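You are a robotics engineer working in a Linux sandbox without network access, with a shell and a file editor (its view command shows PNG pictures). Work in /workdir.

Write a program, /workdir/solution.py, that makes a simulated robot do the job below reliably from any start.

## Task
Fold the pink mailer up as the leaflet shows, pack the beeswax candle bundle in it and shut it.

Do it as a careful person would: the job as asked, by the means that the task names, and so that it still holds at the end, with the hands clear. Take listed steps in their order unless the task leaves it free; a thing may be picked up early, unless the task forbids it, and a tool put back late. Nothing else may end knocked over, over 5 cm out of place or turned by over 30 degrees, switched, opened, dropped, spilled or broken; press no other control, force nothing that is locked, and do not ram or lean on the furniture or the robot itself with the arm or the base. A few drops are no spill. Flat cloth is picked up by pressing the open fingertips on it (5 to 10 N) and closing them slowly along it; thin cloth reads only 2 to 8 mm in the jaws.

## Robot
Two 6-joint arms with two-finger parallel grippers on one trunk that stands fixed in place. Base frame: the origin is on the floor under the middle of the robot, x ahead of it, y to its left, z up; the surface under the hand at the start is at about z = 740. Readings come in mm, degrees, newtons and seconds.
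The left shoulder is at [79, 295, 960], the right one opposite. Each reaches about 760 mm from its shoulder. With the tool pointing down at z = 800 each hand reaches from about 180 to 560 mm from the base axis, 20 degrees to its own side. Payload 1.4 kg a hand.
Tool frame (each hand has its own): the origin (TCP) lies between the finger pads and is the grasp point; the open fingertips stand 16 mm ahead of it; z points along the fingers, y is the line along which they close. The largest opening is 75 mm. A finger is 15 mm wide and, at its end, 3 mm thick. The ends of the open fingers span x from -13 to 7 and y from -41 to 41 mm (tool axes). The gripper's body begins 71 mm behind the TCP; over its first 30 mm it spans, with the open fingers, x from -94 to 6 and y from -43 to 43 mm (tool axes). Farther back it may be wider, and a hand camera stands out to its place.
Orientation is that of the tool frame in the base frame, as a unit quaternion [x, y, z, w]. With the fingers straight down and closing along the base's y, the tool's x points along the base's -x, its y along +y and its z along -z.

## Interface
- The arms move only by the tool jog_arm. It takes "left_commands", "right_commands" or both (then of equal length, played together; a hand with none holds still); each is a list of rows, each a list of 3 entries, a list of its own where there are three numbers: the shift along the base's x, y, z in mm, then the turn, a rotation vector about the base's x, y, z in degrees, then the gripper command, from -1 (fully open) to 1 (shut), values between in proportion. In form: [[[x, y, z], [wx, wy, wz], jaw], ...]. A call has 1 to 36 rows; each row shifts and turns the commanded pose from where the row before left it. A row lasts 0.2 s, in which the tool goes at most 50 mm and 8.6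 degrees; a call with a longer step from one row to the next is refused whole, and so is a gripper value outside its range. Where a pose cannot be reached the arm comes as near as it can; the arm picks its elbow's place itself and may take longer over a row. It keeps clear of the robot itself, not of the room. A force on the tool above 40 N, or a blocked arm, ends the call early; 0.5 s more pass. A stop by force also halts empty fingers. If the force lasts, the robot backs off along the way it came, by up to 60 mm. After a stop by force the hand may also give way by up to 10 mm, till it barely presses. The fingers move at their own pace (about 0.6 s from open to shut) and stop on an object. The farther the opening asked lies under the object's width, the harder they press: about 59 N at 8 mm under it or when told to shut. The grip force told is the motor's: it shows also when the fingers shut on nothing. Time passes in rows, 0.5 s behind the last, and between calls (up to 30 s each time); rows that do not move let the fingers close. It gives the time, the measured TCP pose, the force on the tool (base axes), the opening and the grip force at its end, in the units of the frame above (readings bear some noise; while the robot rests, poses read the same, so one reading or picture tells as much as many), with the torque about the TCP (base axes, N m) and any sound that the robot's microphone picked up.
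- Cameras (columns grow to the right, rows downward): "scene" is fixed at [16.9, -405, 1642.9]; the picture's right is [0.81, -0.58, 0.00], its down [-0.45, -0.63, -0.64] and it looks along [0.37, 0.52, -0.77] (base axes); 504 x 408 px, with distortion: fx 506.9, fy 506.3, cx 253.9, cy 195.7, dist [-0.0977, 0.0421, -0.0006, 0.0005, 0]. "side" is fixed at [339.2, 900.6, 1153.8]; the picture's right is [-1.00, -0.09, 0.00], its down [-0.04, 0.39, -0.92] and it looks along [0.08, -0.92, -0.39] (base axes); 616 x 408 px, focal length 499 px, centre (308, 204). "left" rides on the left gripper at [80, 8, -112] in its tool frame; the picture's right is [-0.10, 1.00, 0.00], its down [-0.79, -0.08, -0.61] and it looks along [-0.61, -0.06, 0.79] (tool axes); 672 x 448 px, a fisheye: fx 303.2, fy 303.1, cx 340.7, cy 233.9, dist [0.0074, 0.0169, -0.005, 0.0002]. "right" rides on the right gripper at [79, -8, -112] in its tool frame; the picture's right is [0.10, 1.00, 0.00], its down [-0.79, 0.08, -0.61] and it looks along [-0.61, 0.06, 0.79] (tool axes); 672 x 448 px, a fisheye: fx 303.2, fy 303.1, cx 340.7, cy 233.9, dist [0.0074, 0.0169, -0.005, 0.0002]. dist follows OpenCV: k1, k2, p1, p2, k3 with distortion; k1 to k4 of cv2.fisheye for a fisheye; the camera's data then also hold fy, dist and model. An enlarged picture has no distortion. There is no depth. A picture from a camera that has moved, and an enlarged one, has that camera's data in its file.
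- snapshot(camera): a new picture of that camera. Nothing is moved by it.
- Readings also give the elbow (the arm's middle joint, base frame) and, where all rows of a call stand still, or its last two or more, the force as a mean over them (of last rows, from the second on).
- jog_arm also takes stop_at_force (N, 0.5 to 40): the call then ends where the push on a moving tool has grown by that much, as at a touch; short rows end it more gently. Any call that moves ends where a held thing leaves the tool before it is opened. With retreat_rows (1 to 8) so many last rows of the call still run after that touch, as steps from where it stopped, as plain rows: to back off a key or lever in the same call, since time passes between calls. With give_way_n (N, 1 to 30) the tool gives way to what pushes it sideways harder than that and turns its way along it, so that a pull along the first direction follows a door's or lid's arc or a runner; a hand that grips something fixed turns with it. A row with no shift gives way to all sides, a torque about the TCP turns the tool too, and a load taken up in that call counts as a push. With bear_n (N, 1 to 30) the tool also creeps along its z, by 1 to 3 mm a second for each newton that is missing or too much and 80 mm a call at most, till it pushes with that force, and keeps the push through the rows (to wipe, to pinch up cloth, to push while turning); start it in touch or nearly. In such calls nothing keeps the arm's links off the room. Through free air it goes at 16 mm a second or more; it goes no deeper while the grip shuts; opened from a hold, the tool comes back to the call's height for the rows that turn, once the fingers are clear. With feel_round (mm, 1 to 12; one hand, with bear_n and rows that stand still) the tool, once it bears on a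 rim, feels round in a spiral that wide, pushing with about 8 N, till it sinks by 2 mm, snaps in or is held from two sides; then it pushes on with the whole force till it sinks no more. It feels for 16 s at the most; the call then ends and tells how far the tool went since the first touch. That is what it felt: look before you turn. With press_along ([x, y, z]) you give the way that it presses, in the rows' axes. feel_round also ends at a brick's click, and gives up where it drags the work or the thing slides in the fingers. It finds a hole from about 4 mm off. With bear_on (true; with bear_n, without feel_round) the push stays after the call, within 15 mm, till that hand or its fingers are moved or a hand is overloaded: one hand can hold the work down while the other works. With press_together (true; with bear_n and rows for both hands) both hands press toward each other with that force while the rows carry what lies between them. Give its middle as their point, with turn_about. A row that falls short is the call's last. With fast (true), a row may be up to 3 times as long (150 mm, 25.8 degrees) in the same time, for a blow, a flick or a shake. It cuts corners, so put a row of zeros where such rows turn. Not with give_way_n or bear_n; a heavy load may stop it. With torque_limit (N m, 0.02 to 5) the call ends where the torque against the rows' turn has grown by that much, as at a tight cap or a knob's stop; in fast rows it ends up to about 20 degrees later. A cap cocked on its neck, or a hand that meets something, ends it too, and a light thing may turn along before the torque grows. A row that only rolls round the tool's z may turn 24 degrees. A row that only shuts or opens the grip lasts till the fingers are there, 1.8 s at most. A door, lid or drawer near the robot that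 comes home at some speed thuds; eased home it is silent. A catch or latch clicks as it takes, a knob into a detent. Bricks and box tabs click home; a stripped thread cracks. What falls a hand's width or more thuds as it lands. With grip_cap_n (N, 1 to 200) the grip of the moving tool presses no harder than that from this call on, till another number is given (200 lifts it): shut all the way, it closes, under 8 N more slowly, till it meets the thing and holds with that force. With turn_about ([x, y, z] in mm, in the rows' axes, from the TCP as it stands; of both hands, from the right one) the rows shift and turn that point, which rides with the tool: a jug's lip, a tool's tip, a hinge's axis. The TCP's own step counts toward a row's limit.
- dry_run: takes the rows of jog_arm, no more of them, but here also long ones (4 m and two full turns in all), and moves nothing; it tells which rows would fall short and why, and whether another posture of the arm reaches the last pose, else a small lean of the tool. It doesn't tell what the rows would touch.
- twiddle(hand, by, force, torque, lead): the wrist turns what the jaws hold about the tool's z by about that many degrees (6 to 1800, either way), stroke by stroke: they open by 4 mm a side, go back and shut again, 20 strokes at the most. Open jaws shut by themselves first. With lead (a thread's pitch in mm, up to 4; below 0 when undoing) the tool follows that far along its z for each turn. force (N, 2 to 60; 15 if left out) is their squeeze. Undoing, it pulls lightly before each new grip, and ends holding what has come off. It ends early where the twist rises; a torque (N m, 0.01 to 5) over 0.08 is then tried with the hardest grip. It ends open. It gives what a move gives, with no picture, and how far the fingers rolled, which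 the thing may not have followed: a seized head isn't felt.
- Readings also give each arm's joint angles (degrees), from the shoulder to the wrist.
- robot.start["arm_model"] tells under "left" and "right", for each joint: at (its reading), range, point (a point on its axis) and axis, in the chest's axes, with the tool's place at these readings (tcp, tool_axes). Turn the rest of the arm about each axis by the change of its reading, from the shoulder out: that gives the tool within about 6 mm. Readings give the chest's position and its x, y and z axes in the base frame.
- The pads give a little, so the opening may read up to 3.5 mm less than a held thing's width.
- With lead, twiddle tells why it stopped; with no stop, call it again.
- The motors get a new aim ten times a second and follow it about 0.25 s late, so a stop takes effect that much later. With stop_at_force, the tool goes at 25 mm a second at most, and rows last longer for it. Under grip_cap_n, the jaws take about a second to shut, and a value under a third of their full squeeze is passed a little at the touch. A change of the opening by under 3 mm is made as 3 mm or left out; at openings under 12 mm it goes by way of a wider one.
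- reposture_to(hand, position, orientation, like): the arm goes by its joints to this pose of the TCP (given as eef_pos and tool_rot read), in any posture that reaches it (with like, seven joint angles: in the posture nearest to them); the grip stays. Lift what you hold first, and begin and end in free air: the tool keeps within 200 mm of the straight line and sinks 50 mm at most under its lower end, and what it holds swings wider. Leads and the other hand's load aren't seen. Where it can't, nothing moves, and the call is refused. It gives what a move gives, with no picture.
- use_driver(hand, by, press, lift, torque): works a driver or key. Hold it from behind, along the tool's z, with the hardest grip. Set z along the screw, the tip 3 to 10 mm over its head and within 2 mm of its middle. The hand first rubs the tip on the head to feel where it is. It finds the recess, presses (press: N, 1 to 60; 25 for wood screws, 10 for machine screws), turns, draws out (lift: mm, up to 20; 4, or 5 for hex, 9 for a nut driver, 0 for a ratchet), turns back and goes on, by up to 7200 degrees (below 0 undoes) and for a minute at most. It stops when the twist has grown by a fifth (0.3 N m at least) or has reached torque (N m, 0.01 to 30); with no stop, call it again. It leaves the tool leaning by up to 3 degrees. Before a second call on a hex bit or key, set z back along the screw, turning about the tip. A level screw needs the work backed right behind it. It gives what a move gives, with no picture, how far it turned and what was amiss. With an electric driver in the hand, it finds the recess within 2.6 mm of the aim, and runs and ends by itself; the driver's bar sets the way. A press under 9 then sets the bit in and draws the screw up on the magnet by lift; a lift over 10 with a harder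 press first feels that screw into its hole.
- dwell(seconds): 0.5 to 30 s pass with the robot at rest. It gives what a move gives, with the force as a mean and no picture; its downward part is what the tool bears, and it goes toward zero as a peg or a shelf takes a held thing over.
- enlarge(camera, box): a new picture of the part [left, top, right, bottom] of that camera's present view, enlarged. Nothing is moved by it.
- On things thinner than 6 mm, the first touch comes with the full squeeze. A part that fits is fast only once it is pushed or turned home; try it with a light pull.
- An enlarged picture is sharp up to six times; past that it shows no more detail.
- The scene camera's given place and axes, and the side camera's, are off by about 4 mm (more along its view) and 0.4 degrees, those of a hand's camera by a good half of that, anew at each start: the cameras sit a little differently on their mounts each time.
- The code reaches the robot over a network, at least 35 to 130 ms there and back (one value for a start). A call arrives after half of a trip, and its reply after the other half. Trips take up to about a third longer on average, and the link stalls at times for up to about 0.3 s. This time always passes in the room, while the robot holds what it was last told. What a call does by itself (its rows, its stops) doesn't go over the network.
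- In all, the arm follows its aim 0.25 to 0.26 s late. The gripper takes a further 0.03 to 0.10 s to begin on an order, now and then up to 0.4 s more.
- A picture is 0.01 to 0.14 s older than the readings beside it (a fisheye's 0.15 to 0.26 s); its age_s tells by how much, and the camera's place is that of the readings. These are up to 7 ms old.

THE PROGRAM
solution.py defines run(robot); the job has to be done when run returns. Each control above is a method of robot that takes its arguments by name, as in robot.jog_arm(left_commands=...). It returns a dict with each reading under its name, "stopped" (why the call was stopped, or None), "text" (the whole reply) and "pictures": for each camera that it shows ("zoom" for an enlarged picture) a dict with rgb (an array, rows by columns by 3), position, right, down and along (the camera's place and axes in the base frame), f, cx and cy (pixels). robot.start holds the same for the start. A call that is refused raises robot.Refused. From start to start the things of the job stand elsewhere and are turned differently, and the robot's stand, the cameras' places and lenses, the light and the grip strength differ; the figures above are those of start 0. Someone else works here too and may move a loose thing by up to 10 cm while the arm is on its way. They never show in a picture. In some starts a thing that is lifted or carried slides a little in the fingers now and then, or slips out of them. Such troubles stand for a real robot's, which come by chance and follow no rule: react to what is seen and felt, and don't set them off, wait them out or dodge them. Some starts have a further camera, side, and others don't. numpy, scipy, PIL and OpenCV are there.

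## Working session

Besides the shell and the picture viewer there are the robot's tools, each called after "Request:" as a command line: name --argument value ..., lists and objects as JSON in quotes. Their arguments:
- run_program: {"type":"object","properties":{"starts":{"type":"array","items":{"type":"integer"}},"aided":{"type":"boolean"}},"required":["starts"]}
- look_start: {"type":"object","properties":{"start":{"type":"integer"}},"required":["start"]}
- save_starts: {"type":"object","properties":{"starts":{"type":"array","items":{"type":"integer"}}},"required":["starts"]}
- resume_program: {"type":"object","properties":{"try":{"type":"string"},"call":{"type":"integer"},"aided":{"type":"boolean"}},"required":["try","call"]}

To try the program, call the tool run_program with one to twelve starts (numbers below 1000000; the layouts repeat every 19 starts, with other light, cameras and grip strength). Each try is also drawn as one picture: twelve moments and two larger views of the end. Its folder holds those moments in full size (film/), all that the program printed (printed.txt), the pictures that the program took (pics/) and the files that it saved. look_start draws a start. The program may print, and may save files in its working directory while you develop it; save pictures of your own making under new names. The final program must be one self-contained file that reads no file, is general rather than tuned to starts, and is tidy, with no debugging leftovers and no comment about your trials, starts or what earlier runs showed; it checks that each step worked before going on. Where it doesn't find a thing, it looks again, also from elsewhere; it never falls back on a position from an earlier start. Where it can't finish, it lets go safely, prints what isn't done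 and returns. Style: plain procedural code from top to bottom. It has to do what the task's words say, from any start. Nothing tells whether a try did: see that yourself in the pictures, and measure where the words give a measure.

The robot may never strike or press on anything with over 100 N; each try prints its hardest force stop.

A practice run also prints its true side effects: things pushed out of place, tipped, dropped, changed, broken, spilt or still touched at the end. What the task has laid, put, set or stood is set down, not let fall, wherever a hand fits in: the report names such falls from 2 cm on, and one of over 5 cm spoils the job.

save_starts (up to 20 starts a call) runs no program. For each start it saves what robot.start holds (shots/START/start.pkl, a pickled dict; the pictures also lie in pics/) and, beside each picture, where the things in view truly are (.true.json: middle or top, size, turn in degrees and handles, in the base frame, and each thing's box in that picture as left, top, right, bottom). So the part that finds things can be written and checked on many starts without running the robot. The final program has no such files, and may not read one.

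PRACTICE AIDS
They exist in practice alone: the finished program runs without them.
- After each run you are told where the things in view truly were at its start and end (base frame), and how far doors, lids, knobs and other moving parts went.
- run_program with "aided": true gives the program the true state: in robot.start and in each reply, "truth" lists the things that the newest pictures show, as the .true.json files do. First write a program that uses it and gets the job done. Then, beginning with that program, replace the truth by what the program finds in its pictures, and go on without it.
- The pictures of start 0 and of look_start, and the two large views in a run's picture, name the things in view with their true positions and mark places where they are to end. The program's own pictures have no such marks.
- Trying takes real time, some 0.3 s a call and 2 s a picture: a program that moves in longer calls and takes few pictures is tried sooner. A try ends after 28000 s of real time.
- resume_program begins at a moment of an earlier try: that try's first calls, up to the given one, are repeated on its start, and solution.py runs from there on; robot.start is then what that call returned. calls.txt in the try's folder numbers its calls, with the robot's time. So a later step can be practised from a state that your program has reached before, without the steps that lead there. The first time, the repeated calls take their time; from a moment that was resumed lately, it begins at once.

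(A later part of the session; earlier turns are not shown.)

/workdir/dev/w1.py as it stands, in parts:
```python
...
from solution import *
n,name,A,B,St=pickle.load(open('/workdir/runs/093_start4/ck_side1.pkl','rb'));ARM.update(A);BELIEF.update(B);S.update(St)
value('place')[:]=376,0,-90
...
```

```bash
cd /workdir && sed -n 318,468p src/d_steps.py
```

```text
    move({hand: [pose(now["tip"] + 16 * out, now["tool"], 56)]}, step=6, rest=2)
    move({hand: [raised(hand, 65)]}, step=15)
    bent(flap["name"], max(angle(flap["name"]), 48), 6)
    expect("place", goal, [10, 10, 3])
    look(hand)


def fold_front():
    """Bends the front wall far over, so that it springs back to upright."""
    flap = flap_at("front", 25, 0)
    fold_to("front", 28, pinch_up, "left", flap)
    radius = stand_up("left", flap)
    move({"left": [on_flap(flap, radius, a, None, (a - 80) / 14) for a in np.linspace(90, 150, 9)]}, swivel=4, rest=2)
    wait(8)
    show('overfolded', only=('front',));print(err('left'))  #D
    move({"left": [on_flap(flap, radius, a) for a in np.linspace(150, 105, 7)]}, swivel=5, rest=0)
    move({"left": [on_flap(flap, radius, 100, 50)]}, rest=2)
    move({"left": [raised("left", 65)]}, step=15, rest=2)
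    bent("front", 85, 6, 6)
    for name in ("left front ear", "right front ear"):
        expect(name, -10, 5)
    look("left")


def on_tuck(radius, degrees, lean=0, force=0, gap=None):
    """The left hand's grip on the tuck where the back wall and lid stand at that angle."""
    way, finger = np.array([0, cos(degrees), sin(degrees)]), np.array([0, -sin(lean), cos(lean)])
    return at(1, (10, 54, CARD) + 155 * way + radius * finger, 0, (0, -lean), gap, push=force * cross((1, 0, 0), way))


def front_stop():
    """Sets the right hand's fingers at the foot of the front wall, so that the mailer cannot slide away."""
    if S["hold"] != "front":
        hold("right", 1, (15, -58), 0, (0, -58), 8)
        S["hold"] = "front"


def swing_back():
    """Swings the lid over by its tuck; the other hand holds the base down, then keeps it from sliding."""
    flap = flap_at("tuck", 10, 0)
    park()
    fold_to("tuck", 26, pinch_up, "left", flap)
    hold("right", 1, (25, 28), 0, (0, -25), 15)
    radius = stand_up("left", flap)
    move({"left": [on_tuck(radius, a, 0, min(a / 6, 2)) for a in range(0, 85, 6)]}, step=18, rest=0)
    move({"left": [on_tuck(radius, a) for a in range(78, 40, -6)]}, step=18)
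    show('lid')  #D
    let_go("right")
    expect("back", 38, 5)
    expect("lid", 3, 3)
    expect("tuck", 48, 5)
    front_stop()
    for lean in range(24, -1, -3):
        over = [on_tuck(radius, a, lean * max(a - 60, 0) / 92, min(a / 30 - 1, 3)) for a in range(44, 153, 6)]
        if within_reach("left", over):
            break
    move({"left": over[:14]}, step=18)
    let_go("right")
    S["hold"] = None
    move({"left": over[14:]}, step=12)
    wait(7)
    show('back');print(lean, err('left'))  #D
    move({"left": [on_tuck(radius, a, lean * (a - 86) / 60) for a in range(140, 85, -6)]}, step=18, rest=0)
    move({"left": [on_tuck(radius, 88, gap=70)]}, rest=2)
    move({"left": [raised("left", 50)]}, rest=2)
    bent("back", 81, 6, 6)
    expect("tuck", 0, 12)
    look("left")


def on_back(degrees, off=0, force=0):
    """The left hand's shut fingertips high on the outer face of the back wall."""
    point = folded(1, "back", (10, 96, -2 - off), {"back": degrees})
    push = force * np.array([0, -sin(degrees), cos(degrees) - 0.3])
    return at(1, point, 0, (0, np.interp(degrees, (90, 150), (56, 40))), push=push)


def press_back():
    """Bends the back wall far over, so that it springs back to upright."""
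    front_stop()
    start = angle("back")
    move({"left": [at(1, (10, 185, 190), 0, (0, 25))]})
    hover("left", lambda: drawn_back(on_back(start, 18), 70))
    move({"left": [on_back(start, 14)]}, step=15, free=True)
    way = [on_back(a, force=np.interp(a, (start, 138, 152), (0, 4, 7))) for a in np.linspace(start, 152, 12)]
    for k in range(0, 12, 3):
        steer("left", way[k:k + 3], 5, 5)
        show('press');print(err('left'), err('right'))  #D
    wait(5)
    ease("left")
    move({"left": [on_back(a) for a in np.linspace(145, 85, 7)] + [on_back(85, 20), drawn_back(on_back(85, 20), 70)]},
         step=12)
    move({"left": [at(1, (10, 185, 190), 0, (0, 25))]}, rest=2)
    bent("back", 87, 6, 6)
    for name in ("left back ear", "right back ear"):
        expect(name, angle(name) - 8, 8)
    look("left")


def worker(side):
    """The hand on that side of the mailer while the lid is at the far side."""
    return "right" if side > 0 else "left"


def named(side, part):
    return worker(side) + " " + part


def face_mailer():
    """Parks the hands and brings the mailer back to its place, should it have strayed."""
    park()
    ensure("turning the mailer", lambda _: lies_at(S["facing"]), carry, "left", flap_at("front", 25, 0), S["facing"])
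    park()


def hold_base(side, upright=False):
    """The hand from the other side holds the base down; it stands more upright where the lid is worked on."""
    if S["hold"] != (side, upright):
        face_mailer()
        hold(worker(-side), side, *(((-25, -8), -10, (-25, -9)) if upright else ((-33, -8), 10, (-35, -12))), 12)
        S["hold"] = side, upright


def on_ear(side, wall, degrees, off=0, force=0):
    """Shut fingertips low on the outer face of a wall's ear that is turned in by that angle."""
    k = 1 if wall == "back" else -1
    up = np.array([0, k * cos(angle(wall)), sin(angle(wall))])
    outside = np.array([0, k * sin(angle(wall)), -cos(angle(wall))])
    along = cos(degrees) * np.array([1, 0, 0]) - sin(degrees) * outside
    face = sin(degrees) * np.array([1, 0, 0]) + cos(degrees) * outside
    point = np.array([92.4, k * 54, CARD / 2]) + 32 * along + 14 * up + (7 + off) * face
    lean = (33, np.clip(5 - degrees / 2.5, -28, 5)) if wall == "back" else (32, degrees / 15 - 10)
    return at(side, point, 28, lean, push=-force * face * [1, 1, 0])


def fold_ear(side, wall):
    hand, name = worker(side), named(side, wall + " ear")
    hold_base(side)
    start = angle(name) - 4
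    hover(hand, lambda: drawn_back(on_ear(side, wall, start, 14), 80))
    move({hand: [on_ear(side, wall, start, 14)]}, step=15, free=True)
    way = [on_ear(side, wall, a, force=min(1.5, (a - start) / 20)) for a in np.linspace(start, 148, 16)]
    for k in range(0, 16, 4):
        move({hand: way[k:k + 4]}, step=8, rest=0)
        show(name, only=(name, wall));print(err(hand))  #D
    wait(4)
    move({hand: [on_ear(side, wall, a) for a in np.linspace(140, 80, 7)] + [on_ear(side, wall, 80, 25)]}, step=12)
    move({hand: [raised(hand, 70)]}, rest=2)
    bent(wall, angle(wall) - 5, 5, 1)
    look_which(hand, *({name: degrees} for degrees in (86, 60, 30, 0)))
```

```bash
cd /workdir && cat src/b_arm.py src/e_job.py
```

```text
# ---------------------------------------------------------------- the arms

def read_pose(reading, hand):
    return np.array(reading[hand + "_eef_pos"]), Rotation.from_quat(reading[hand + "_tool_rot"]).as_matrix()


def read_joints(reading, hand):
    return np.radians(reading[hand + "_joint angles"])[JOINTS]


def read_chain(start, hand):
    model = start["arm_model"][hand]
    chest, origin = np.array(start["chest axes"]).T, np.array(start["chest position"])
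    axes = np.array(model["axis"])[JOINTS] @ chest.T
    axes /= np.linalg.norm(axes, axis=1)[:, None]
    points = np.array(model["point"])[JOINTS] @ chest.T + origin
    return dict(at=np.radians(model["at"])[JOINTS], range=np.radians(model["range"])[JOINTS], points=points,
                axes=axes, wrist=points[5] + axes[5] * ((points[4] - points[5]) @ axes[5]),
                tcp=chest @ np.array(model["tcp"]) + origin,
                tool=Rotation.from_matrix(chest @ np.array(model["tool_axes"]).T).as_matrix())


def forward(chain, q):
    """The TCP, the tool's axes, the Jacobian and a point on each joint's axis."""
    turn, shift, points, axes = np.eye(3), np.zeros(3), [], []
    for point, axis, angle in zip(chain["points"], chain["axes"], q - chain["at"]):
        points.append(turn @ point + shift)
        axes.append(turn @ axis)
        step = about(axis, angle)
        turn, shift = turn @ step, shift + turn @ (point - step @ point)
    tcp, points, axes = turn @ chain["tcp"] + shift, np.array(points), np.array(axes)
    return tcp, turn @ chain["tool"], np.vstack([np.cross(axes, tcp - points).T, axes.T]), points


def inverse(chain, tcp, tool):
    """The joint angles for a pose, elbow up, or None beyond the arm's length."""
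    axes, points = chain["axes"], chain["points"]
    turn = tool @ chain["tool"].T
    wrist = tcp + turn @ (chain["wrist"] - chain["tcp"])
    swing = angle_about(axes[0], chain["wrist"] - points[0], wrist - points[0])
    undo = about(axes[0], -swing)
    turn, wrist = undo @ turn, undo @ (wrist - points[0]) + points[0]
    along = turn @ axes[5]
    sway = np.sign(axes[1] @ cross(axes[4], axes[5])) * (
        np.arcsin(np.clip(axes[1] @ along, -1, 1)) - np.arcsin(axes[1] @ axes[5]))
    swayed = about(axes[4], sway)
    pitch = angle_about(axes[1], swayed @ axes[5], along)
    pitched = about(axes[1], pitch)
    roll = angle_about(axes[5], axes[4], (pitched @ swayed).T @ turn @ axes[4])
    span = wrist - pitched @ (chain["wrist"] - points[3]) - points[1]
    upper, lower = points[2] - points[1], points[3] - points[2]
    bend = (span @ span - upper @ upper - lower @ lower) / (2 * np.linalg.norm(upper) * np.linalg.norm(lower))
    if abs(bend) > 1:
        return None
    elbow = np.arccos(bend) - angle_about(axes[1], upper, lower)
    shoulder = angle_about(axes[1], upper + about(axes[1], elbow) @ lower, span)
    q = chain["at"] + [swing, shoulder, elbow, pitch - shoulder - elbow, sway, roll]
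    middle = chain["range"].mean(1)
    return (q - middle + np.pi) % (2 * np.pi) - np.pi + middle


def start_arms():
    S["clicks"] = 0
    for hand in ("left", "right"):
        reading = S["reading"]
        ARM[hand] = dict(chain=read_chain(reading, hand), command=read_pose(reading, hand),
                         q=read_joints(reading, hand), gap=75.0, push=np.zeros(6), heading=np.zeros(6),
                         strain=np.zeros(6), checks=3)


def fingertips(hand, q):
    tcp, tool = forward(ARM[hand]["chain"], q + np.radians(value(hand + " joints")))[:2]
    return tcp + value(hand + " shift") + tool @ TIP, tool


def measured(hand):
    return fingertips(hand, read_joints(S["reading"], hand))


def pose(tip, tool, gap=None, push=None):
    """A pose of the point between the fingertips, with the opening and the force and torque to exert there."""
    return dict(tip=np.array(tip, float), tool=tool, gap=gap, push=np.zeros(6) if push is None else push)


def aimed(hand):
    arm = ARM[hand]
    return pose(*fingertips(hand, arm["q"]), arm["gap"], arm["push"])


def joints_for(hand, goal, spare=1.5):
    arm = ARM[hand]
    q = inverse(arm["chain"], goal["tip"] - value(hand + " shift") - goal["tool"] @ TIP, goal["tool"])
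    if q is None:
        return None
    q = q - np.radians(value(hand + " joints"))
    low, high = arm["chain"]["range"].T
    return q if np.degrees(np.minimum(q - low, high - q).min()) > spare else None


def lead_of(arm):
    """How far the joints' command has to lead to make up for friction, sag and the wanted push."""
    tcp, tool, jacobian, points = forward(arm["chain"], arm["q"])
    weight = np.zeros(6)
    for joint, place, mass in ((1, points[1:3].mean(0), 1.5), (2, points[2:4].mean(0), 1.0), (3, points[4], 0.45),
                               (4, points[5], 0.4), (5, tcp + tool @ [-44, 0, -110], 0.7)):
        weight[:joint + 1] += (jacobian[3:].T * np.cross(place - points, -0.00981 * mass * UP)).sum(1)[:joint + 1]
    friction = np.array([0.3, 0.45, 0.1, 1, 1, 0.8]) + np.array([0, 0.115, 0.165, 0.3, 0.2, 0]) * abs(weight)
    sag = np.array([0, 0.025, 0.03, 0.08, 0, 0]) * weight
    force, torque = arm["push"][:3], arm["push"][3:] + cross(tool @ TIP, arm["push"][:3])
    return (np.radians(friction * arm["heading"] - sag) + arm["strain"]
            + jacobian.T @ np.r_[force, torque] / 1000 / STIFFNESS)


def row_to(hand, goal):
    arm = ARM[hand]
    q = joints_for(hand, goal)
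    if q is None:
        raise Trouble(f"the {hand} hand cannot reach {goal['tip'].round()}")
    arm["heading"] = np.clip(arm["heading"] + np.degrees(q - arm["q"]) * [12, 4, 5, 5, 5, 5], -1, 1)
    arm.update(q=q, push=goal["push"], gap=goal["gap"])
    tcp, tool = forward(arm["chain"], q + lead_of(arm))[:2]
    last_tcp, last_tool = arm["command"]
    shift, turn = tcp - last_tcp, turn_of(tool @ last_tool.T)
    excess = max(1, np.linalg.norm(shift) / 49, np.linalg.norm(turn) / 8.5)
    shift, turn = shift / excess, turn / excess
    arm["command"] = (last_tcp + shift, turned(turn) @ last_tool)
    return [shift.tolist(), turn.tolist(), float(np.clip(1 - goal["gap"] / 37.5, -1, 1))]


def in_steps(hand, goals, step, swivel):
    """The poses, one a row, on straight lines through the goals."""
    last, steps = aimed(hand), []
    for goal in goals:
        turn = turn_of(goal["tool"] @ last["tool"].T)
        gap = last["gap"] if goal["gap"] is None else goal["gap"]
        count = 1 + int(max(np.linalg.norm(goal["tip"] - last["tip"]) / step, np.linalg.norm(turn) / swivel,
                            np.linalg.norm((goal["push"] - last["push"])[:3]) / 5))
        for part in np.arange(1, count + 1) / count:
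            steps.append(pose(last["tip"] + part * (goal["tip"] - last["tip"]), turned(part * turn) @ last["tool"],
                              gap, last["push"] + part * (goal["push"] - last["push"])))
        last = steps[-1]
    return steps


def note(reading):
    """Keeps the newest readings and counts the clicks that were heard."""
    S["reading"] = reading
    S["clicks"] += "".join(re.findall(r"heard: .*", reading["text"])).count("click")
    return reading


def wait(seconds):
    note(S["robot"].dwell(seconds=seconds))


def check_way(hand, limit):
    if np.linalg.norm(measured(hand)[0] - aimed(hand)["tip"]) > limit:
        raise Trouble(f"something is in the way of the {hand} hand")


def check_command(hand):
    """In free air the hand's offset from its aim tells where the robot's command truly is, which a stop blurs."""
    arm = ARM[hand]
    check_way(hand, 30)
    ahead = np.clip(read_joints(S["reading"], hand) - arm["q"], -0.05, 0.05) * (abs(arm["heading"]) > 0.99)
    shift, turn = np.split(forward(arm["chain"], arm["q"])[2] @ ahead * max(1 / (arm["checks"] + 1.2), 0.25), 2)
    tcp, tool = arm["command"]
    arm.update(command=(tcp + shift, turned(np.degrees(turn)) @ tool), checks=arm["checks"] + 1)


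def move(ways, step=30, swivel=7, rest=1, free=False, holding=False, **options):
    """Takes the hands through their lists of poses together; free says that they end in free air.

    It goes on after a jolt on a resting hand, and after card has slipped off fingers that were not to hold it.
    """
    steps = {hand: in_steps(hand, goals, step, swivel) for hand, goals in ways.items()}
    first, count, jolts = 0, max(map(len, steps.values())) + rest, 0
    for hand, goals in steps.items():
        for goal in goals:
            if joints_for(hand, goal) is None:
                raise Trouble(f"the {hand} hand cannot reach {goal['tip'].round()}")
    while first < count:
        rows = {hand + "_commands": [row_to(hand, goals[min(k, len(goals) - 1)])
                                     for k in range(first, min(first + 36, count))]
                for hand, goals in steps.items()}
        reading = note(S["robot"].jog_arm(**rows, **options))
        stop = reading["stopped"] or "out of reach" * ("out of reach" in reading["text"])
        if not stop:
            first += 36
            continue
        pressing = {hand: [aimed(hand)] for hand in ARM if hand not in ways and ARM[hand]["push"].any()}
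        for hand, arm in ARM.items():
            q = np.clip(read_joints(reading, hand), *(arm["chain"]["range"] + [0.03, -0.03]).T)
            arm.update(command=read_pose(reading, hand), q=q, push=np.zeros(6), strain=np.zeros(6), checks=0)
        row = re.search(r"row (\d+) \((left|right) hand", stop)
        jolts += "left the tool" not in stop
        if not row or not (row[2] in pressing and jolts < 3 or "left the tool" in stop and not holding):
            raise Trouble(f"a move ended early: {stop}")
        if pressing:
            move(pressing)
        first += int(row[1])
        count = max(count, first + 1)
    if free:
        for hand in ways:
            check_command(hand)


def steer(hand, goals, step=5, limit=6):
    """Follows the poses closely against a load of up to so many newtons more than their push.

    After each short step the lag of the soft joints is added to their command, till the hand is next eased.
    """
    arm = ARM[hand]
    most = limit * np.array([0.5, 0.5, 0.4, 0.2, 0.2, 0.06]) / STIFFNESS
    for goal in in_steps(hand, goals, step, 5):
        move({hand: [goal]}, rest=0)
        arm["strain"] = np.clip(arm["strain"] + 0.7 * (arm["q"] - read_joints(S["reading"], hand)), -most, most)


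def ease(hand):
    ARM[hand]["strain"] = np.zeros(6)


def opening(hand):
    return S["reading"][hand + "_gripper_width"]


def lifted(goal, height):
    """That pose without its push and higher by so much."""
    return pose(goal["tip"] + height * UP, goal["tool"], goal["gap"])


def raised(hand, height, gap=None):
    return dict(lifted(aimed(hand), height), gap=gap)


def drawn_back(goal, length):
    """That pose without its push and drawn back along the fingers."""
    return pose(goal["tip"] - length * goal["tool"][:, 2], goal["tool"], goal["gap"])


def other(hand):
    return "right" if hand == "left" else "left"


def sign(hand):
    return 1 if hand == "left" else -1


def at(side, point, roll, lean=(0, 0), gap=0.0, finger=None, push=(0, 0, 0), share=1.0):
    """A pose in the mailer's axes, mirrored in u where side is -1.

    roll is the way that the fingers' slanted edges face, lean the way that the wrist leans in degrees.
    With finger, a direction, the point and share of the push are those of the fingertip on that side.
    """
    flip, axes = np.array([side, 1, 1]), box_frame()[0]
    tilt = turned(cross(UP, np.array([*lean, 0]) * flip))
    tool = axes @ tilt @ yawed(90 + side * (roll - 90)) @ DOWN
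    reach = np.zeros(3)
    if finger is not None:
        reach = tool[:, 1] * gap / 2 * np.sign(tool[:, 1] @ axes @ (np.array([*finger, 0]) * flip))
    force = axes @ (np.array(push) * flip)
    return pose(from_box(np.array(point) * flip) - reach, tool, gap, np.r_[force, cross(reach * share, force)])


def standing(hand, tip, heading, push):
    """Shut fingers on a point of the base frame; they lean as the reach asks."""
    home = np.array([60 - tip[0], sign(hand) * 300 - tip[1], 0])
    span = np.linalg.norm(home)
    slant = home / span * np.clip((span - 410) / 4, 0, 35) + [np.clip((300 - tip[0]) / 2.5, 0, 40), 0, 0]
    return pose(tip, turned(cross(UP, slant)) @ yawed(heading) @ DOWN, 0.0, np.r_[push, 0, 0, 0])


def within_reach(hand, goals):
    """Whether the joints allow all these poses and the hand's command keeps clear of the trunk's beam."""
    for goal in goals:
        q = joints_for(hand, goal, 3)
        if q is None:
            return False
        tip, tool = fingertips(hand, q + lead_of(dict(ARM[hand], q=q, push=goal["push"], heading=0)))
        x, y, z = (tip + HAND_CORNERS @ tool.T).T
        if np.hypot(np.maximum(x - 150, 0), np.maximum(abs(z - 875) - 45, 0)).min() < 30:
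            return False
    return True


def parked(hand):
    return pose((300, 400 if hand == "left" else -340, 930), yawed(sign(hand) * 10) @ DOWN)


# ---------------------------------------------------------------- the job

def release():
    """Both hands let go of what they touch and park, the one that holds the mailer down last."""
    for hand in sorted(ARM, key=lambda name: ARM[name]["push"].any()):
        for _ in range(3):
            try:
                if not is_parked(hand):
                    ARM[hand]["gap"] = min(opening(hand) + 25, 75) if opening(hand) > 0.8 else 0
                    move({hand: [raised(hand, 0)]}, rest=3, grip_cap_n=200)
                    let_go(hand)
                break
            except Trouble as trouble:
                print(f"letting go: {trouble}")
    S["hold"] = None


def recover(*names):
    """After a failed deed both hands let go and look; the named folds may have gone anywhere."""
    release()
    bent("lid", angle("lid"), 3, 8)
    for name in names:
        expect(name, angle(name), 30)
    for hand in ARM:
        move({hand: [pose((310, sign(hand) * 240, 925), yawed(-30 * sign(hand)) @ DOWN)]}, rest=2)
        look(hand)
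    park()


def ensure(what, done, deed, *args, folds=()):
    """Repeats a deed, each time from how things are then seen to be, till it is done."""
    tries = 0
    while not done(tries):
        tries += 1
        if tries > 9:
            raise Trouble(what + " did not work")
        try:
            deed(*args)
        except Trouble as trouble:
            print(f"{what}: {trouble}")
            show('trouble')  #D
            recover(*folds)


def fold_to(name, least, deed, *args):
    """Repeats a deed till a fold stands at that angle or, after several tries, at a little less."""
    ensure("folding the " + name, lambda tries: angle(name) >= least - max(tries - 1, 0), deed, *args, folds=[name])


def find_mailer():
    """Finds the blank and the table's near edge, which sets the two places where the mailer is worked on."""
    move({hand: [parked(hand)] for hand in ARM}, rest=2)
    expect("place", (350, 120, 0), 0)
    scene = take_picture("scene")
    if not (see(scene) or see(take_picture("left")) or see(take_picture("right"))):
        raise Trouble("the flat mailer is not seen")
    points, _, table = top_view(scene, 0)
    edge = points[table][:, 0].min()
    S.update(across=(max(edge + 30, 300), 60, 0), facing=(max(edge + 75, 376), 0, -90), hold=None, done=set())
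    print(edge, EDGE.get(layout()))  #D


def calibrate():
    """Each hand views the blank from several sides, which tells the errors of its camera and joints."""
    for hand in ARM:
        k = sign(hand)
        for shift, roll, lean in (((-10, 30, 130), -25, (-10, 0)), ((0, 60, 100), -95, (0, 25)),
                                  ((-20, 0, 110), -55, (-15, -10)), ((0, 80, 140), 5, (-10, 20))):
            x, y, z = box_frame()[1] + np.array(shift) * [1, k, 1]
            tool = turned(cross(UP, (lean[0], k * lean[1], 0))) @ yawed(k * roll) @ DOWN
            views = [pose((np.clip(x, 330, 390), k * (max(k * y, -40) + nearer), z), tool, 75) for nearer in (0, 40, 80, 120)]
            for view in [view for view in views if within_reach(hand, [view])][:1]:
                move({hand: [view]}, rest=2, free=True)
                picture = take_picture(hand)
                see_fingertips(picture)
                follow(picture)
        move({hand: [parked(hand)]})


def clear_bundle():
    """Lays the bundle aside, out of the way of the blank."""
    S["aside"] = np.array([S["facing"][0] + 14, -350])
    ensure("laying the bundle aside", lambda _: "aside" in S["done"], set_aside)
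    park()


def lies_at(station):
    off = value("place") - station
    return np.linalg.norm(off[:2]) < 22 and abs(wrap(off[2])) < 8


def fetch_blank():
    """Slides the blank on by a raised flap or, where none is in reach, draws it nearer."""
    park()
    choice = choose_handle(S["across"])
    if not choice:
        handle, spot = ((0, -54, 0), (300, 80, TABLE)) if value("place")[2] > -72 else ((85, 167, 0), (375, 60, TABLE))
        shift = spot - from_box(handle)
        shift *= min(1, 75 / np.linalg.norm(shift))
        hand = drag_blank(shift)
        expect("place", value("place") + [*0.9 * shift[:2], 0], [10, 10, 4])
        look(hand)
        return
    hand, flap = choice
    ignore(flap['name'])  #D
    fold_to(flap["name"], 28, pinch_up, hand, flap)
    carry(hand, flap, S["across"])
    if flap["name"] != "front":
        ensure("flattening the " + flap["name"], lambda _: angle(flap["name"]) < 28, flatten, hand, flap)


def bring_blank():
    ensure("fetching the blank", lambda _: lies_at(S["across"]), fetch_blank)
    park()


def raise_front():
    ignore('front')  #D
    fold_to("front", 83, fold_front)


def raise_back():
    ignore('tuck')  #D
    fold_to("back", 74, swing_back)


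def raise_back2():
    fold_to("back", 85, press_back)
    if S["hold"]:
        let_go("right")
        S["hold"] = None


def turn_mailer():
    ignore('front')  #D
    move({"left": [at(1, (10, 130, 235), 0, (-5, 15)), at(1, (10, 20, 232), 0, (-5, 10))]})
    ensure("turning the mailer", lambda _: lies_at(S["facing"]), carry, "left", flap_at("front", 25, 0), S["facing"])


def fold_ears():
    ignore('back ear', 'front ear')  #D
    for side in (-1, 1):
        for wall in ("back", "front"):
            fold_to(named(side, wall + " ear"), 72, fold_ear, side, wall)
            fold_to(wall, 76, square_wall, side, wall)
    for wall in ("front", "back"):
        fold_to(wall, 85, square_wall, 1, wall)


def close_side(side):
    """Rolls a side wall over its ears and presses it home."""
    ignore('outer', 'top', 'inner')  #D
    for wall in ("front", "back"):
        fold_to(wall, 84, square_wall, side, wall)
    fold_to(named(side, "outer"), 24, lift_side, side)
    roll_side(side)
    click_side(side)


def lock_side(side):
    S["clicks"] = 0
    ensure(f"locking the {worker(side)} wall", lambda _: S["clicks"] >= 2, close_side, side,
           folds=[named(side, part) for part in ("outer", "top", "inner")])


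def fold_lid_flaps():
    for side in (-1, 1):
        fold_to(named(side, "wing"), 82, fold_wing, side)
    fold_to("tuck", 36, fold_tuck)


def pack_bundle():
    face_mailer()
    ensure("packing the bundle", lambda _: "packed" in S["done"], pack)


def close_mailer():
    ignore('lid', 'tuck')  #D
    shut_lid()
```

```bash
cd /workdir && cat dev/mock.py dev/harness.py dev/s1.py mk.sh mockall.sh dev/sumlog.py
```

```text
import sys,pickle,json,io,contextlib,numpy as np,cv2
sys.path.insert(0,'/workdir')
from scipy.spatial.transform import Rotation as Rot
import solution as so
def grid(*ax): return np.array(np.meshgrid(*ax)).reshape(3,-1).T
def finger_pts():
    P=[]
    for h in list(np.arange(0,30,2.5))+list(np.arange(30,81,4.)):
        x0=-np.interp(h,[0,36,50,58,63,80],[7,37,58,78,94,94]);t=np.interp(h,[0,60,62,80],[2.5,18,22,22])
        for x in np.linspace(x0,6,int((6-x0)/4)+2): P+= [(x,0,-h),(x,t,-h)]
    return np.array(P)
FP=finger_pts()
BODY=np.vstack([grid(np.linspace(-94,6,21),np.linspace(-43,43,18),[-82,-100]),
  np.array([(-44+29*np.cos(a),29*np.sin(a),-h) for a in np.linspace(0,6.28,24) for h in range(100,216,6)]),
  grid(np.arange(-15,80,4.),[-5,5],[-140,-150]),grid(np.linspace(70,104,8),np.linspace(-22,22,9),np.linspace(-118,-155,8))])
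def ball(r,n=60):
    k=np.arange(n)+.5;z=1-2*k/n;a=k*2.39996;return r*np.c_[np.sqrt(1-z*z)*np.cos(a),np.sqrt(1-z*z)*np.sin(a),z]
def cloud(h,q,gap):
    a=so.ARM[h];tcp,R,Jm,P=so.forward(a['chain'],q+np.radians(so.value(h+' joints')));tip=tcp+so.value(h+' shift')+R@so.TIP
    f=FP+[0,gap/2,0];F=np.vstack([f,f*[1,-1,1]])@R.T+tip
    w=tip+R@[-44,0,-187];d=P[4]-w;d/=np.linalg.norm(d)
    rest=[BODY@R.T+tip]+[w+d*k+ball(35,150) for k in(50,70)]+[P[3]+ball(38)]+[P[3]+(P[2]-P[3])*k+ball(40) for k in(.2,.4,.6,.8,1)]
    return F,np.vstack(rest)
from scipy.spatial import cKDTree
MASK={}
for n,p in so.PANELS.items():
    m=np.ones((700,700),'u1');cv2.fillPoly(m,[((p['outline']+350)*16).astype('i4')],0,shift=4);MASK[n]=cv2.distanceTransform(m,cv2.DIST_L2,5)
def panel_dist(X,ignore=()):
    L=so.to_box(X);out={}
    for n,(R,t) in so.panel_places().items():
        if any(i==n or n.endswith(' '+i) for i in ignore): continue
        l=(X-t)@R;ij=np.clip(np.round(l[:,:2]+350).astype(int),0,699);d=np.hypot(MASK[n][ij[:,1],ij[:,0]],np.maximum(abs(l[:,2]-1.3)-1.3,0));k=d.argmin();out[n]=(d[k],L[k])
    return out
REC={}
def record():
    st=so.S.get('stage');r=REC.setdefault(st,{});C={h:cloud(h,so.ARM[h]['q'],so.ARM[h]['gap']) for h in so.ARM};A={h:np.vstack(C[h]) for h in C}
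    def put(k,d,info=''):
        if d<r.get(k,(99,))[0]: r[k]=(d,info)
    put('hands',cKDTree(A['left'][::3]).query(A['right'][::3],distance_upper_bound=60)[0].min(),f"{so.aimed('left')['tip'].round()}{so.aimed('right')['tip'].round()}")
    for h in C:
        X=np.vstack(cloud(h,so.ARM[h]['q']+so.lead_of(so.ARM[h]),so.ARM[h]['gap']));X=X[X[:,0]<230];X=X[abs(X[:,1])<460]
        tp=so.to_box(so.aimed(h)['tip']).round()
        if len(X): put(h[0]+' beam',np.hypot(np.maximum(X[:,0]-150,0),np.maximum(abs(X[:,2]-875)-45,0)).min(),tp)
        put(h[0]+' table',np.vstack([C[h][1],C[h][0][np.tile(FP[:,2]<-25,2)]])[:,2].min()-740,tp)
        lo,hi=so.ARM[h]['chain']['range'].T;m=np.degrees(np.minimum(so.ARM[h]['q']-lo,hi-so.ARM[h]['q']));put(h[0]+' joint',m.min(),f'J{m.argmin()+1}{tp}')
        if 1:
            X=np.vstack([C[h][1],C[h][0][np.tile(FP[:,2]<-12,2)]])
            for n,(d,p) in panel_dist(X,so.S.get('ignore',())).items():
                if p[2]>14: put(h[0]+' '+n,d,f'tip{tp}@{p.round()}')
class Mock:
    mock=True
    class Refused(Exception): pass
    def __init__(s,st):
        s.start=pickle.load(open(f'/workdir/shots/{st%19}/start.pkl','rb'));s.start['truth']=json.load(open(f'/workdir/shots/{st%19}/pics/000_scene.true.json'))['things']
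        s.P={h:so.read_pose(s.start,h) for h in('left','right')};s.r=dict(s.start,text='',truth=[],stopped=None)
    def jog_arm(s,**k):
        r=dict(s.r);n=0
        for h in s.P:
            n=max(n,len(k.get(h+'_commands',[])));a=so.ARM[h];r[h+'_gripper_width']=max(a['gap'],2);r[h+'_finger_force']=10
            if h+'_commands' in k and so.inverse(a['chain'],*a['command']) is None: print('command out of reach',file=sys.stderr)
            r[h+'_joint angles']=np.insert(np.degrees(a['q']),2,0);p,R=so.forward(a['chain'],a['q'])[:2];r[h+'_eef_pos']=p;r[h+'_tool_rot']=Rot.from_matrix(R).as_quat()
        r['clock']+=.6+.2*n;s.r=r;return r
    def snapshot(s,**k): return s.r
    def enlarge(s,**k): return s.r
    def dwell(s,**k): return s.r
_move=so.move
def move(ways,step=30,swivel=7,rest=1,free=False,**k):
    steps={h:so.in_steps(h,g,min(step,20),min(swivel,6)) for h,g in ways.items()};keep={h:(so.ARM[h]['q'],so.ARM[h]['gap'],so.ARM[h]['push']) for h in ways}
    for i in range(max(map(len,steps.values()))):
        for h,g in steps.items():
            g=g[min(i,len(g)-1)];q=so.joints_for(h,g,-99)
            if q is None or so.joints_for(h,g) is None: print('UNREACH',so.S.get('stage'),h,so.to_box(g['tip']),None if q is None else np.degrees(q).round(),file=sys.stderr);raise SystemExit
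            so.ARM[h].update(q=q,gap=g['gap'],push=g['push'])
        record()
    for h in ways: so.ARM[h].update(q=keep[h][0],gap=keep[h][1],push=keep[h][2])
    _move(ways,step,swivel,rest,False,**k)
so.move=move
def see(p):
    if so.doubt('place')[0]>200: b=so.S['true']['box'];so.value('place')[:]=b[0],b[1],b[3]
    so.BELIEF['cov']=np.eye(len(so.BELIEF['cov']))*.3;so.S['votes']=(99,0);return True
so.find_bundle=lambda p:dict(centre=np.array(so.S['true']['bundle'][:2]) if so.S['stage']=='clear_bundle' else np.array(so.S['aside']),yaw=so.S['true']['bundle'][3] if so.S['stage']=='clear_bundle' else 0,whole=True)
so.top_view=lambda p,h:(np.array([[so.EDGE.get(so.layout(),100),0]]),0,np.array([True]))
so.settle=lambda p,q:(0,np.zeros(1),0);so.see=see;so.take_picture=lambda c:dict(name=c);so.see_fingertips=lambda p:None
if __name__=='__main__':
    m=Mock(int(sys.argv[1]));b=io.StringIO()
    try:
        with contextlib.redirect_stdout(b): so.run(m)
        print('mock ok',round(m.r['clock']))
    except SystemExit: pass
    except Exception as e:
        import traceback;print(b.getvalue()[-300:]);print(''.join(traceback.format_tb(e.__traceback__)[-3:]),repr(e))
    lim=lambda k:45 if k=='hands' else 28 if 'beam' in k else 7
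    for st,r in REC.items():
        o='; '.join(f'{k} {d:.0f} {i}' for k,(d,i) in r.items() if d<lim(k))
        if o: print(st+':',o.replace('. ',' ').replace('  ',' ').replace('.]',']'))
# ======== dev harness
import pickle,base64
np.set_printoptions(precision=1,suppress=True,linewidth=200)
TRUE={'front wall':'front','back wall':'back','lid':'lid','tuck flap':'tuck'}
for _s in('left','right'):
    for _a,_b in(('front ear','front ear'),('back ear','back ear'),('lid wing','wing'),('outer wall','outer'),('wall top','top'),('inner wall','inner')): TRUE[_s+' '+_a]=_s+' '+_b
def MOCK(): return getattr(S['robot'],'mock',0) is True
def note_truth(r):
    T=S.setdefault('true',{})
    for t in r.get('truth') or []:
        n=t['name']
        if n=='pink mailer': T['box']=(*t['centre'],t['yaw'],t.get('tilt'))
        elif n=='beeswax candle bundle': T['bundle']=(*t['centre'],t['yaw'])
        elif 'now' in t: T[TRUE[n[12:]]]=t['now'];S.setdefault('seen',{})[TRUE[n[12:]]]=r.get('clock',S['reading']['clock']+.01)
class Counted:
    def __init__(s,r,n): s.r=r;s.n=n
    def __getattr__(s,k):
        f=getattr(s.r,k)
        if not callable(f) or k=='Refused': return f
        def g(**a):
            s.n+=1;r=f(**a);note_truth(r)
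            if k in('jog_arm','dwell'):
                ex=[l for l in r['text'].split('\n') if l and not any(l.startswith(k) for k in('clock','left_','right_','chest','left joints allow','right joints allow','stops so far'))]
                if ex: print('  !!',r['clock'],ex,*([r[h+'_ft_force'] for h in ARM] if r['stopped'] else []))
            return r
        return g
def short(k): return 'lid' if k=='lid' else ''.join(w[0] for w in k.split())+('' if ' ' in k else k[1])
def show(tag='',shot=None,only=None):
    if MOCK(): return
    if shot: S['robot'].snapshot(camera=shot)
    T=S.get('true',{});now=max(S.get('seen',{0:0}).values())
    o=' '.join(f"{short(k)}={v:.0f}{'' if S['seen'][k]==now else '?'}"+(f'/{angle(k):.0f}' if abs(v-angle(k))>3 else '') for k,v in T.items() if k in PANELS and max(abs(v),abs(angle(k)))>2.5 and (any(x in k for x in only) if only else abs(v-90)>7 or abs(v-angle(k))>3 or 'wing' in k or k in('lid','tuck')))
    if 'box' in T and not only: o+=f" | box {to_box(np.array(T['box'][:3])).round()} {wrap(T['box'][3]-value('place')[2]):.0f}"+(f" tilt {T['box'][4]}" if T['box'][4] else '')
    print(f"[{S['reading']['clock']:.0f}] {tag}: {o}".replace('. ',' ').replace('.]',']'))
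def err(h):
    if MOCK(): return ''
    m=measured(h);a=aimed(h);A=box_frame()[0]
    return f"e{(m[0]-a['tip'])@A} r{turn_of(m[1]@a['tool'].T)@A} F{np.round(np.array(S['reading'][h+'_ft_force'])@A)} w{opening(h):.1f} g{S['reading'][h+'_finger_force']:.0f}".replace('. ',' ').replace('.]',']').replace('  ',' ')
def ignore(*k): S['ignore']=k
def tru(k): return S.get('true',{}).get(k,0)
_see=see
CHEAT=False
SIDE=("front","back","outer","top","inner")
_print=print
def print(*a,**k):
    if MOCK(): return _print(*a,**k)
    with open("log.txt","a") as f: _print(*a,**k,file=f)
def see(pic):
    pickle.dump((ARM,BELIEF,{k:v for k,v in pic.items() if k not in('pink','tint','clear')},S.get('true')),open(f"see_{S.get('nsee',0)+1:03d}.pkl",'wb'))
    if CHEAT:
        for k in PANELS:
            if k in S.get('true',{}):
                i=BELIEF['slot'][k];value(k)[:]=S['true'][k];BELIEF['cov'][i,:]=0;BELIEF['cov'][:,i]=0;BELIEF['cov'][i,i]=1
    ok=_see(pic);S['nsee']=S.get('nsee',0)+1
    if not ok: print('SEE FAILED',S['nsee'],pic['name'],np.round(S['votes']))
    elif not MOCK():
        T=S['true'];now=max(S['seen'].values());bad=[f'{short(k)} {T[k]:.0f}/{angle(k):.0f}({doubt(k)[0]:.0f})' for k in FOLDS if k in T and S['seen'][k]==now and abs(T[k]-angle(k))>6]
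        if bad: print('  see',S['nsee'],pic['name'][0],*bad)
    return ok
def photo(name,point=None,size=70,cam='side'):
    if MOCK(): return
    c=S['cams'][cam]
    x,y=project(c,camera_of(dict(c,name=cam)),from_box(point if point is not None else (0,0,60)));Hh,Ww=c['shape']
    x=min(max(x,size),Ww-size);y=min(max(y,size),Hh-size)
    im=S['robot'].enlarge(camera=cam,box=[int(x-size),int(y-size),int(x+size),int(y+size)])['pictures']['zoom']['rgb']
    cv2.imwrite(f'ph_{name}.png',(255*(im[...,::-1]/255.)**.7).astype('u1'))
def stages(robot,*steps):
    ck=pickle.loads(base64.b64decode(RESUME)) if RESUME else None
    robot=Counted(robot,ck[0] if ck else 0);names=[f.__name__ for f in steps]
    if ck:
        ARM.update(ck[2]);BELIEF.update(ck[3]);S.update(ck[4]);S['robot']=robot
        for h in ARM: ARM[h].setdefault('strain',np.zeros(6));ARM[h].setdefault('checks',0)
        S.setdefault('hold',None);S.setdefault('clicks',0);S.setdefault('done',set())
        if MOCK(): robot.r.P={h:ARM[h]['command'] for h in ARM};robot.r.r=dict(S['reading'],truth=[])
        steps=steps[names.index(ck[1])+1:]
    else:
        S.update(robot=robot,reading=robot.start);note_truth(robot.start);start_belief();start_arms()
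        S['cams']={k:dict({a:b for a,b in v.items() if a!='rgb'},shape=v['rgb'].shape[:2]) for k,v in robot.start['pictures'].items()}
    for f in steps:
        S['stage']=f.__name__;S['ignore']=()
        try: f()
        except Trouble as e:
            if MOCK(): raise
            print('TROUBLE',e);_print(S['stage'],'TROUBLE',str(e)[:80]);show('end');return
        show('end')
        if not MOCK():
            st={k:({a:b for a,b in v.items() if a!='pictures'} if k=='reading' else v) for k,v in S.items() if k!='robot'}
            pickle.dump((robot.n,f.__name__,ARM,BELIEF,st),open(f'ck_{f.__name__}.pkl','wb'));print(f'== {f.__name__} call {robot.n}')

EDGE={14:303,13:250,16:250}
def layout():
    L=[(445,175),(233,217),(309,56),(312,102),(276,292),(352,92),(323,268),(303,-69),(385,165),(312,97),(328,188),(322,77),(264,147),(398,123),(479,18),(269,149),(386,48),(321,130),(388,251)]
    return int(np.argmin(np.linalg.norm(np.array(L)-S['true']['box'][:2],axis=1)))

def ears1():
    for wall in ("back", "front"):
        fold_to(named(-1, wall + " ear"), 72, fold_ear, -1, wall);fold_to(wall, 76, square_wall, -1, wall)
def side1(): lock_side(1)
def side2(): lock_side(-1)
def cal2(): calibrate()
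def run(robot): stages(robot,find_mailer,calibrate,clear_bundle,bring_blank,cal2,raise_front,raise_back,raise_back2,turn_mailer,ears1,fold_ears,side1,side2,fold_lid_flaps,pack_bundle,close_mailer)
#!/bin/bash
# mk.sh file [checkpoint.pkl] : builds dev solution.py from src/*.py + harness + dev/file
cd /workdir; (cat src/[a-y]_*.py dev/harness.py; echo "RESUME='$( [ -n "$2" ] && base64 -w0 $2)'"; cat dev/$1) > solution.py
[ -n "$2" ] && python3 -c "import pickle;print('resume at call',pickle.load(open('$2','rb'))[:2])"
[ -z "$NOMOCK" ] && python3 dev/mock.py ${ST:-6}
#!/bin/bash
# mockall.sh 'grep-pattern' starts...
p=$1; shift
for i in "$@"; do echo $i; done | xargs -P2 -I{} sh -c "python3 dev/mock.py {} 2>&1 | grep -v '^mock ok' | grep -E '$p' | cut -c1-330 | sed 's/^/{} /'"
import sys,re,glob
for d in sorted(glob.glob(sys.argv[1]),key=lambda s:int(s.split('start')[1])):
    out=[];t='0'
    for l in open(d+'/log.txt'):
        m=re.match(r'\[(\d+)\]',l)
        if m: t=m[1]
        if l.startswith('=='): out.append(f'|{l.split()[1]}@{t}')
        elif re.match(r'w-?\d',l): 
            m=re.search(r'w(-?[\d.]+),g(\d+),a(-?\d+)',l);out.append(f"P{l.split(',')[0][1:]}/{m[3] if m else 'x'}")
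        elif '!!' in l:
            if 'passed its limit' in l: out.append('STOP'+('L' if '(left' in l else 'R')+t)
            elif 'leant' in l: out.append('LEAN'+t)
            elif 'heard' in l: out.append('<'+re.search(r'heard: ([^\']*)',l)[1].replace(', ',',')+'>')
            elif 'left the tool' in l: out.append('~')
            else: out.append('!!'+l[12:60].strip())
        elif l.startswith('TROUBLE') or 'SEE FAILED' in l: out.append(l.strip()[:60])
        elif re.match(r'[a-z ]+: (a move|the |some|a fin)',l) and 'passed its' not in l: out.append('{'+l.strip()[:70]+'}')
    print(d.split('_')[-1],' '.join(out))
```

```bash
cd /workdir && sed -i "s/^n,name,A,B,St=/S['robot']=Mock(6)\nn,name,A,B,St=/" dev/w1.py && python3 dev/w1.py
```

```text
old drag beam 31 hands 39 cmd 69 at [ 47. -29. 109.] l:front 9 l:left top 6
old deep beam 42 hands 31 cmd 46 at [ 40. -31. 111.] r:front 9 l:front 9 l:left top 6
(-8, -26, -12, 17, 500) beam 18 hands 23 cmd 55 at [ -8.   6. 205.] l:front 9 l:left top 6
(-8, -26, -12, 11, 500) beam 28 hands 23 cmd 48 at [ -8.   6. 205.] l:front 9 l:left top 6
(-6, -26, -12, 11, 450, 13) beam 28 hands 29 cmd 54 at [ -2.   6. 207.] l:front 9 l:left top 6
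(-6, -23, -16, 11, 450, 13) beam 31 hands 29 cmd 53 at [ -2.  13. 206.] l:front 9 l:left top 6
(-6, -23, -14, 14, 450, 13) beam 29 hands 29 cmd 55 at [ -1.  15. 206.] r:lid 9 r:right wing 10 l:front 9 l:left top 6
h beam 29 hands 42 cmd 69 at [ 42. -30. 105.] r:lid 9 r:right wing 10 l:front 6 l:left top 1
h beam 29 hands 27 cmd 54 at [ -1.   3. 202.] r:lid 9 r:right wing 10 l:front 5 l:left top 7
h beam 29 hands 32 cmd 58 at [ -1.  15. 206.] r:lid 9 r:right wing 10 l:left top 3
h beam 29 hands 30 cmd 56 at [ -1.  15. 206.] r:lid 9 r:right wing 10 l:front 8 l:left top 6
h beam 29 hands 42 cmd 72 at [ 42. -30. 105.] r:lid 9 r:right wing 10 l:front 4 l:left top 0
```

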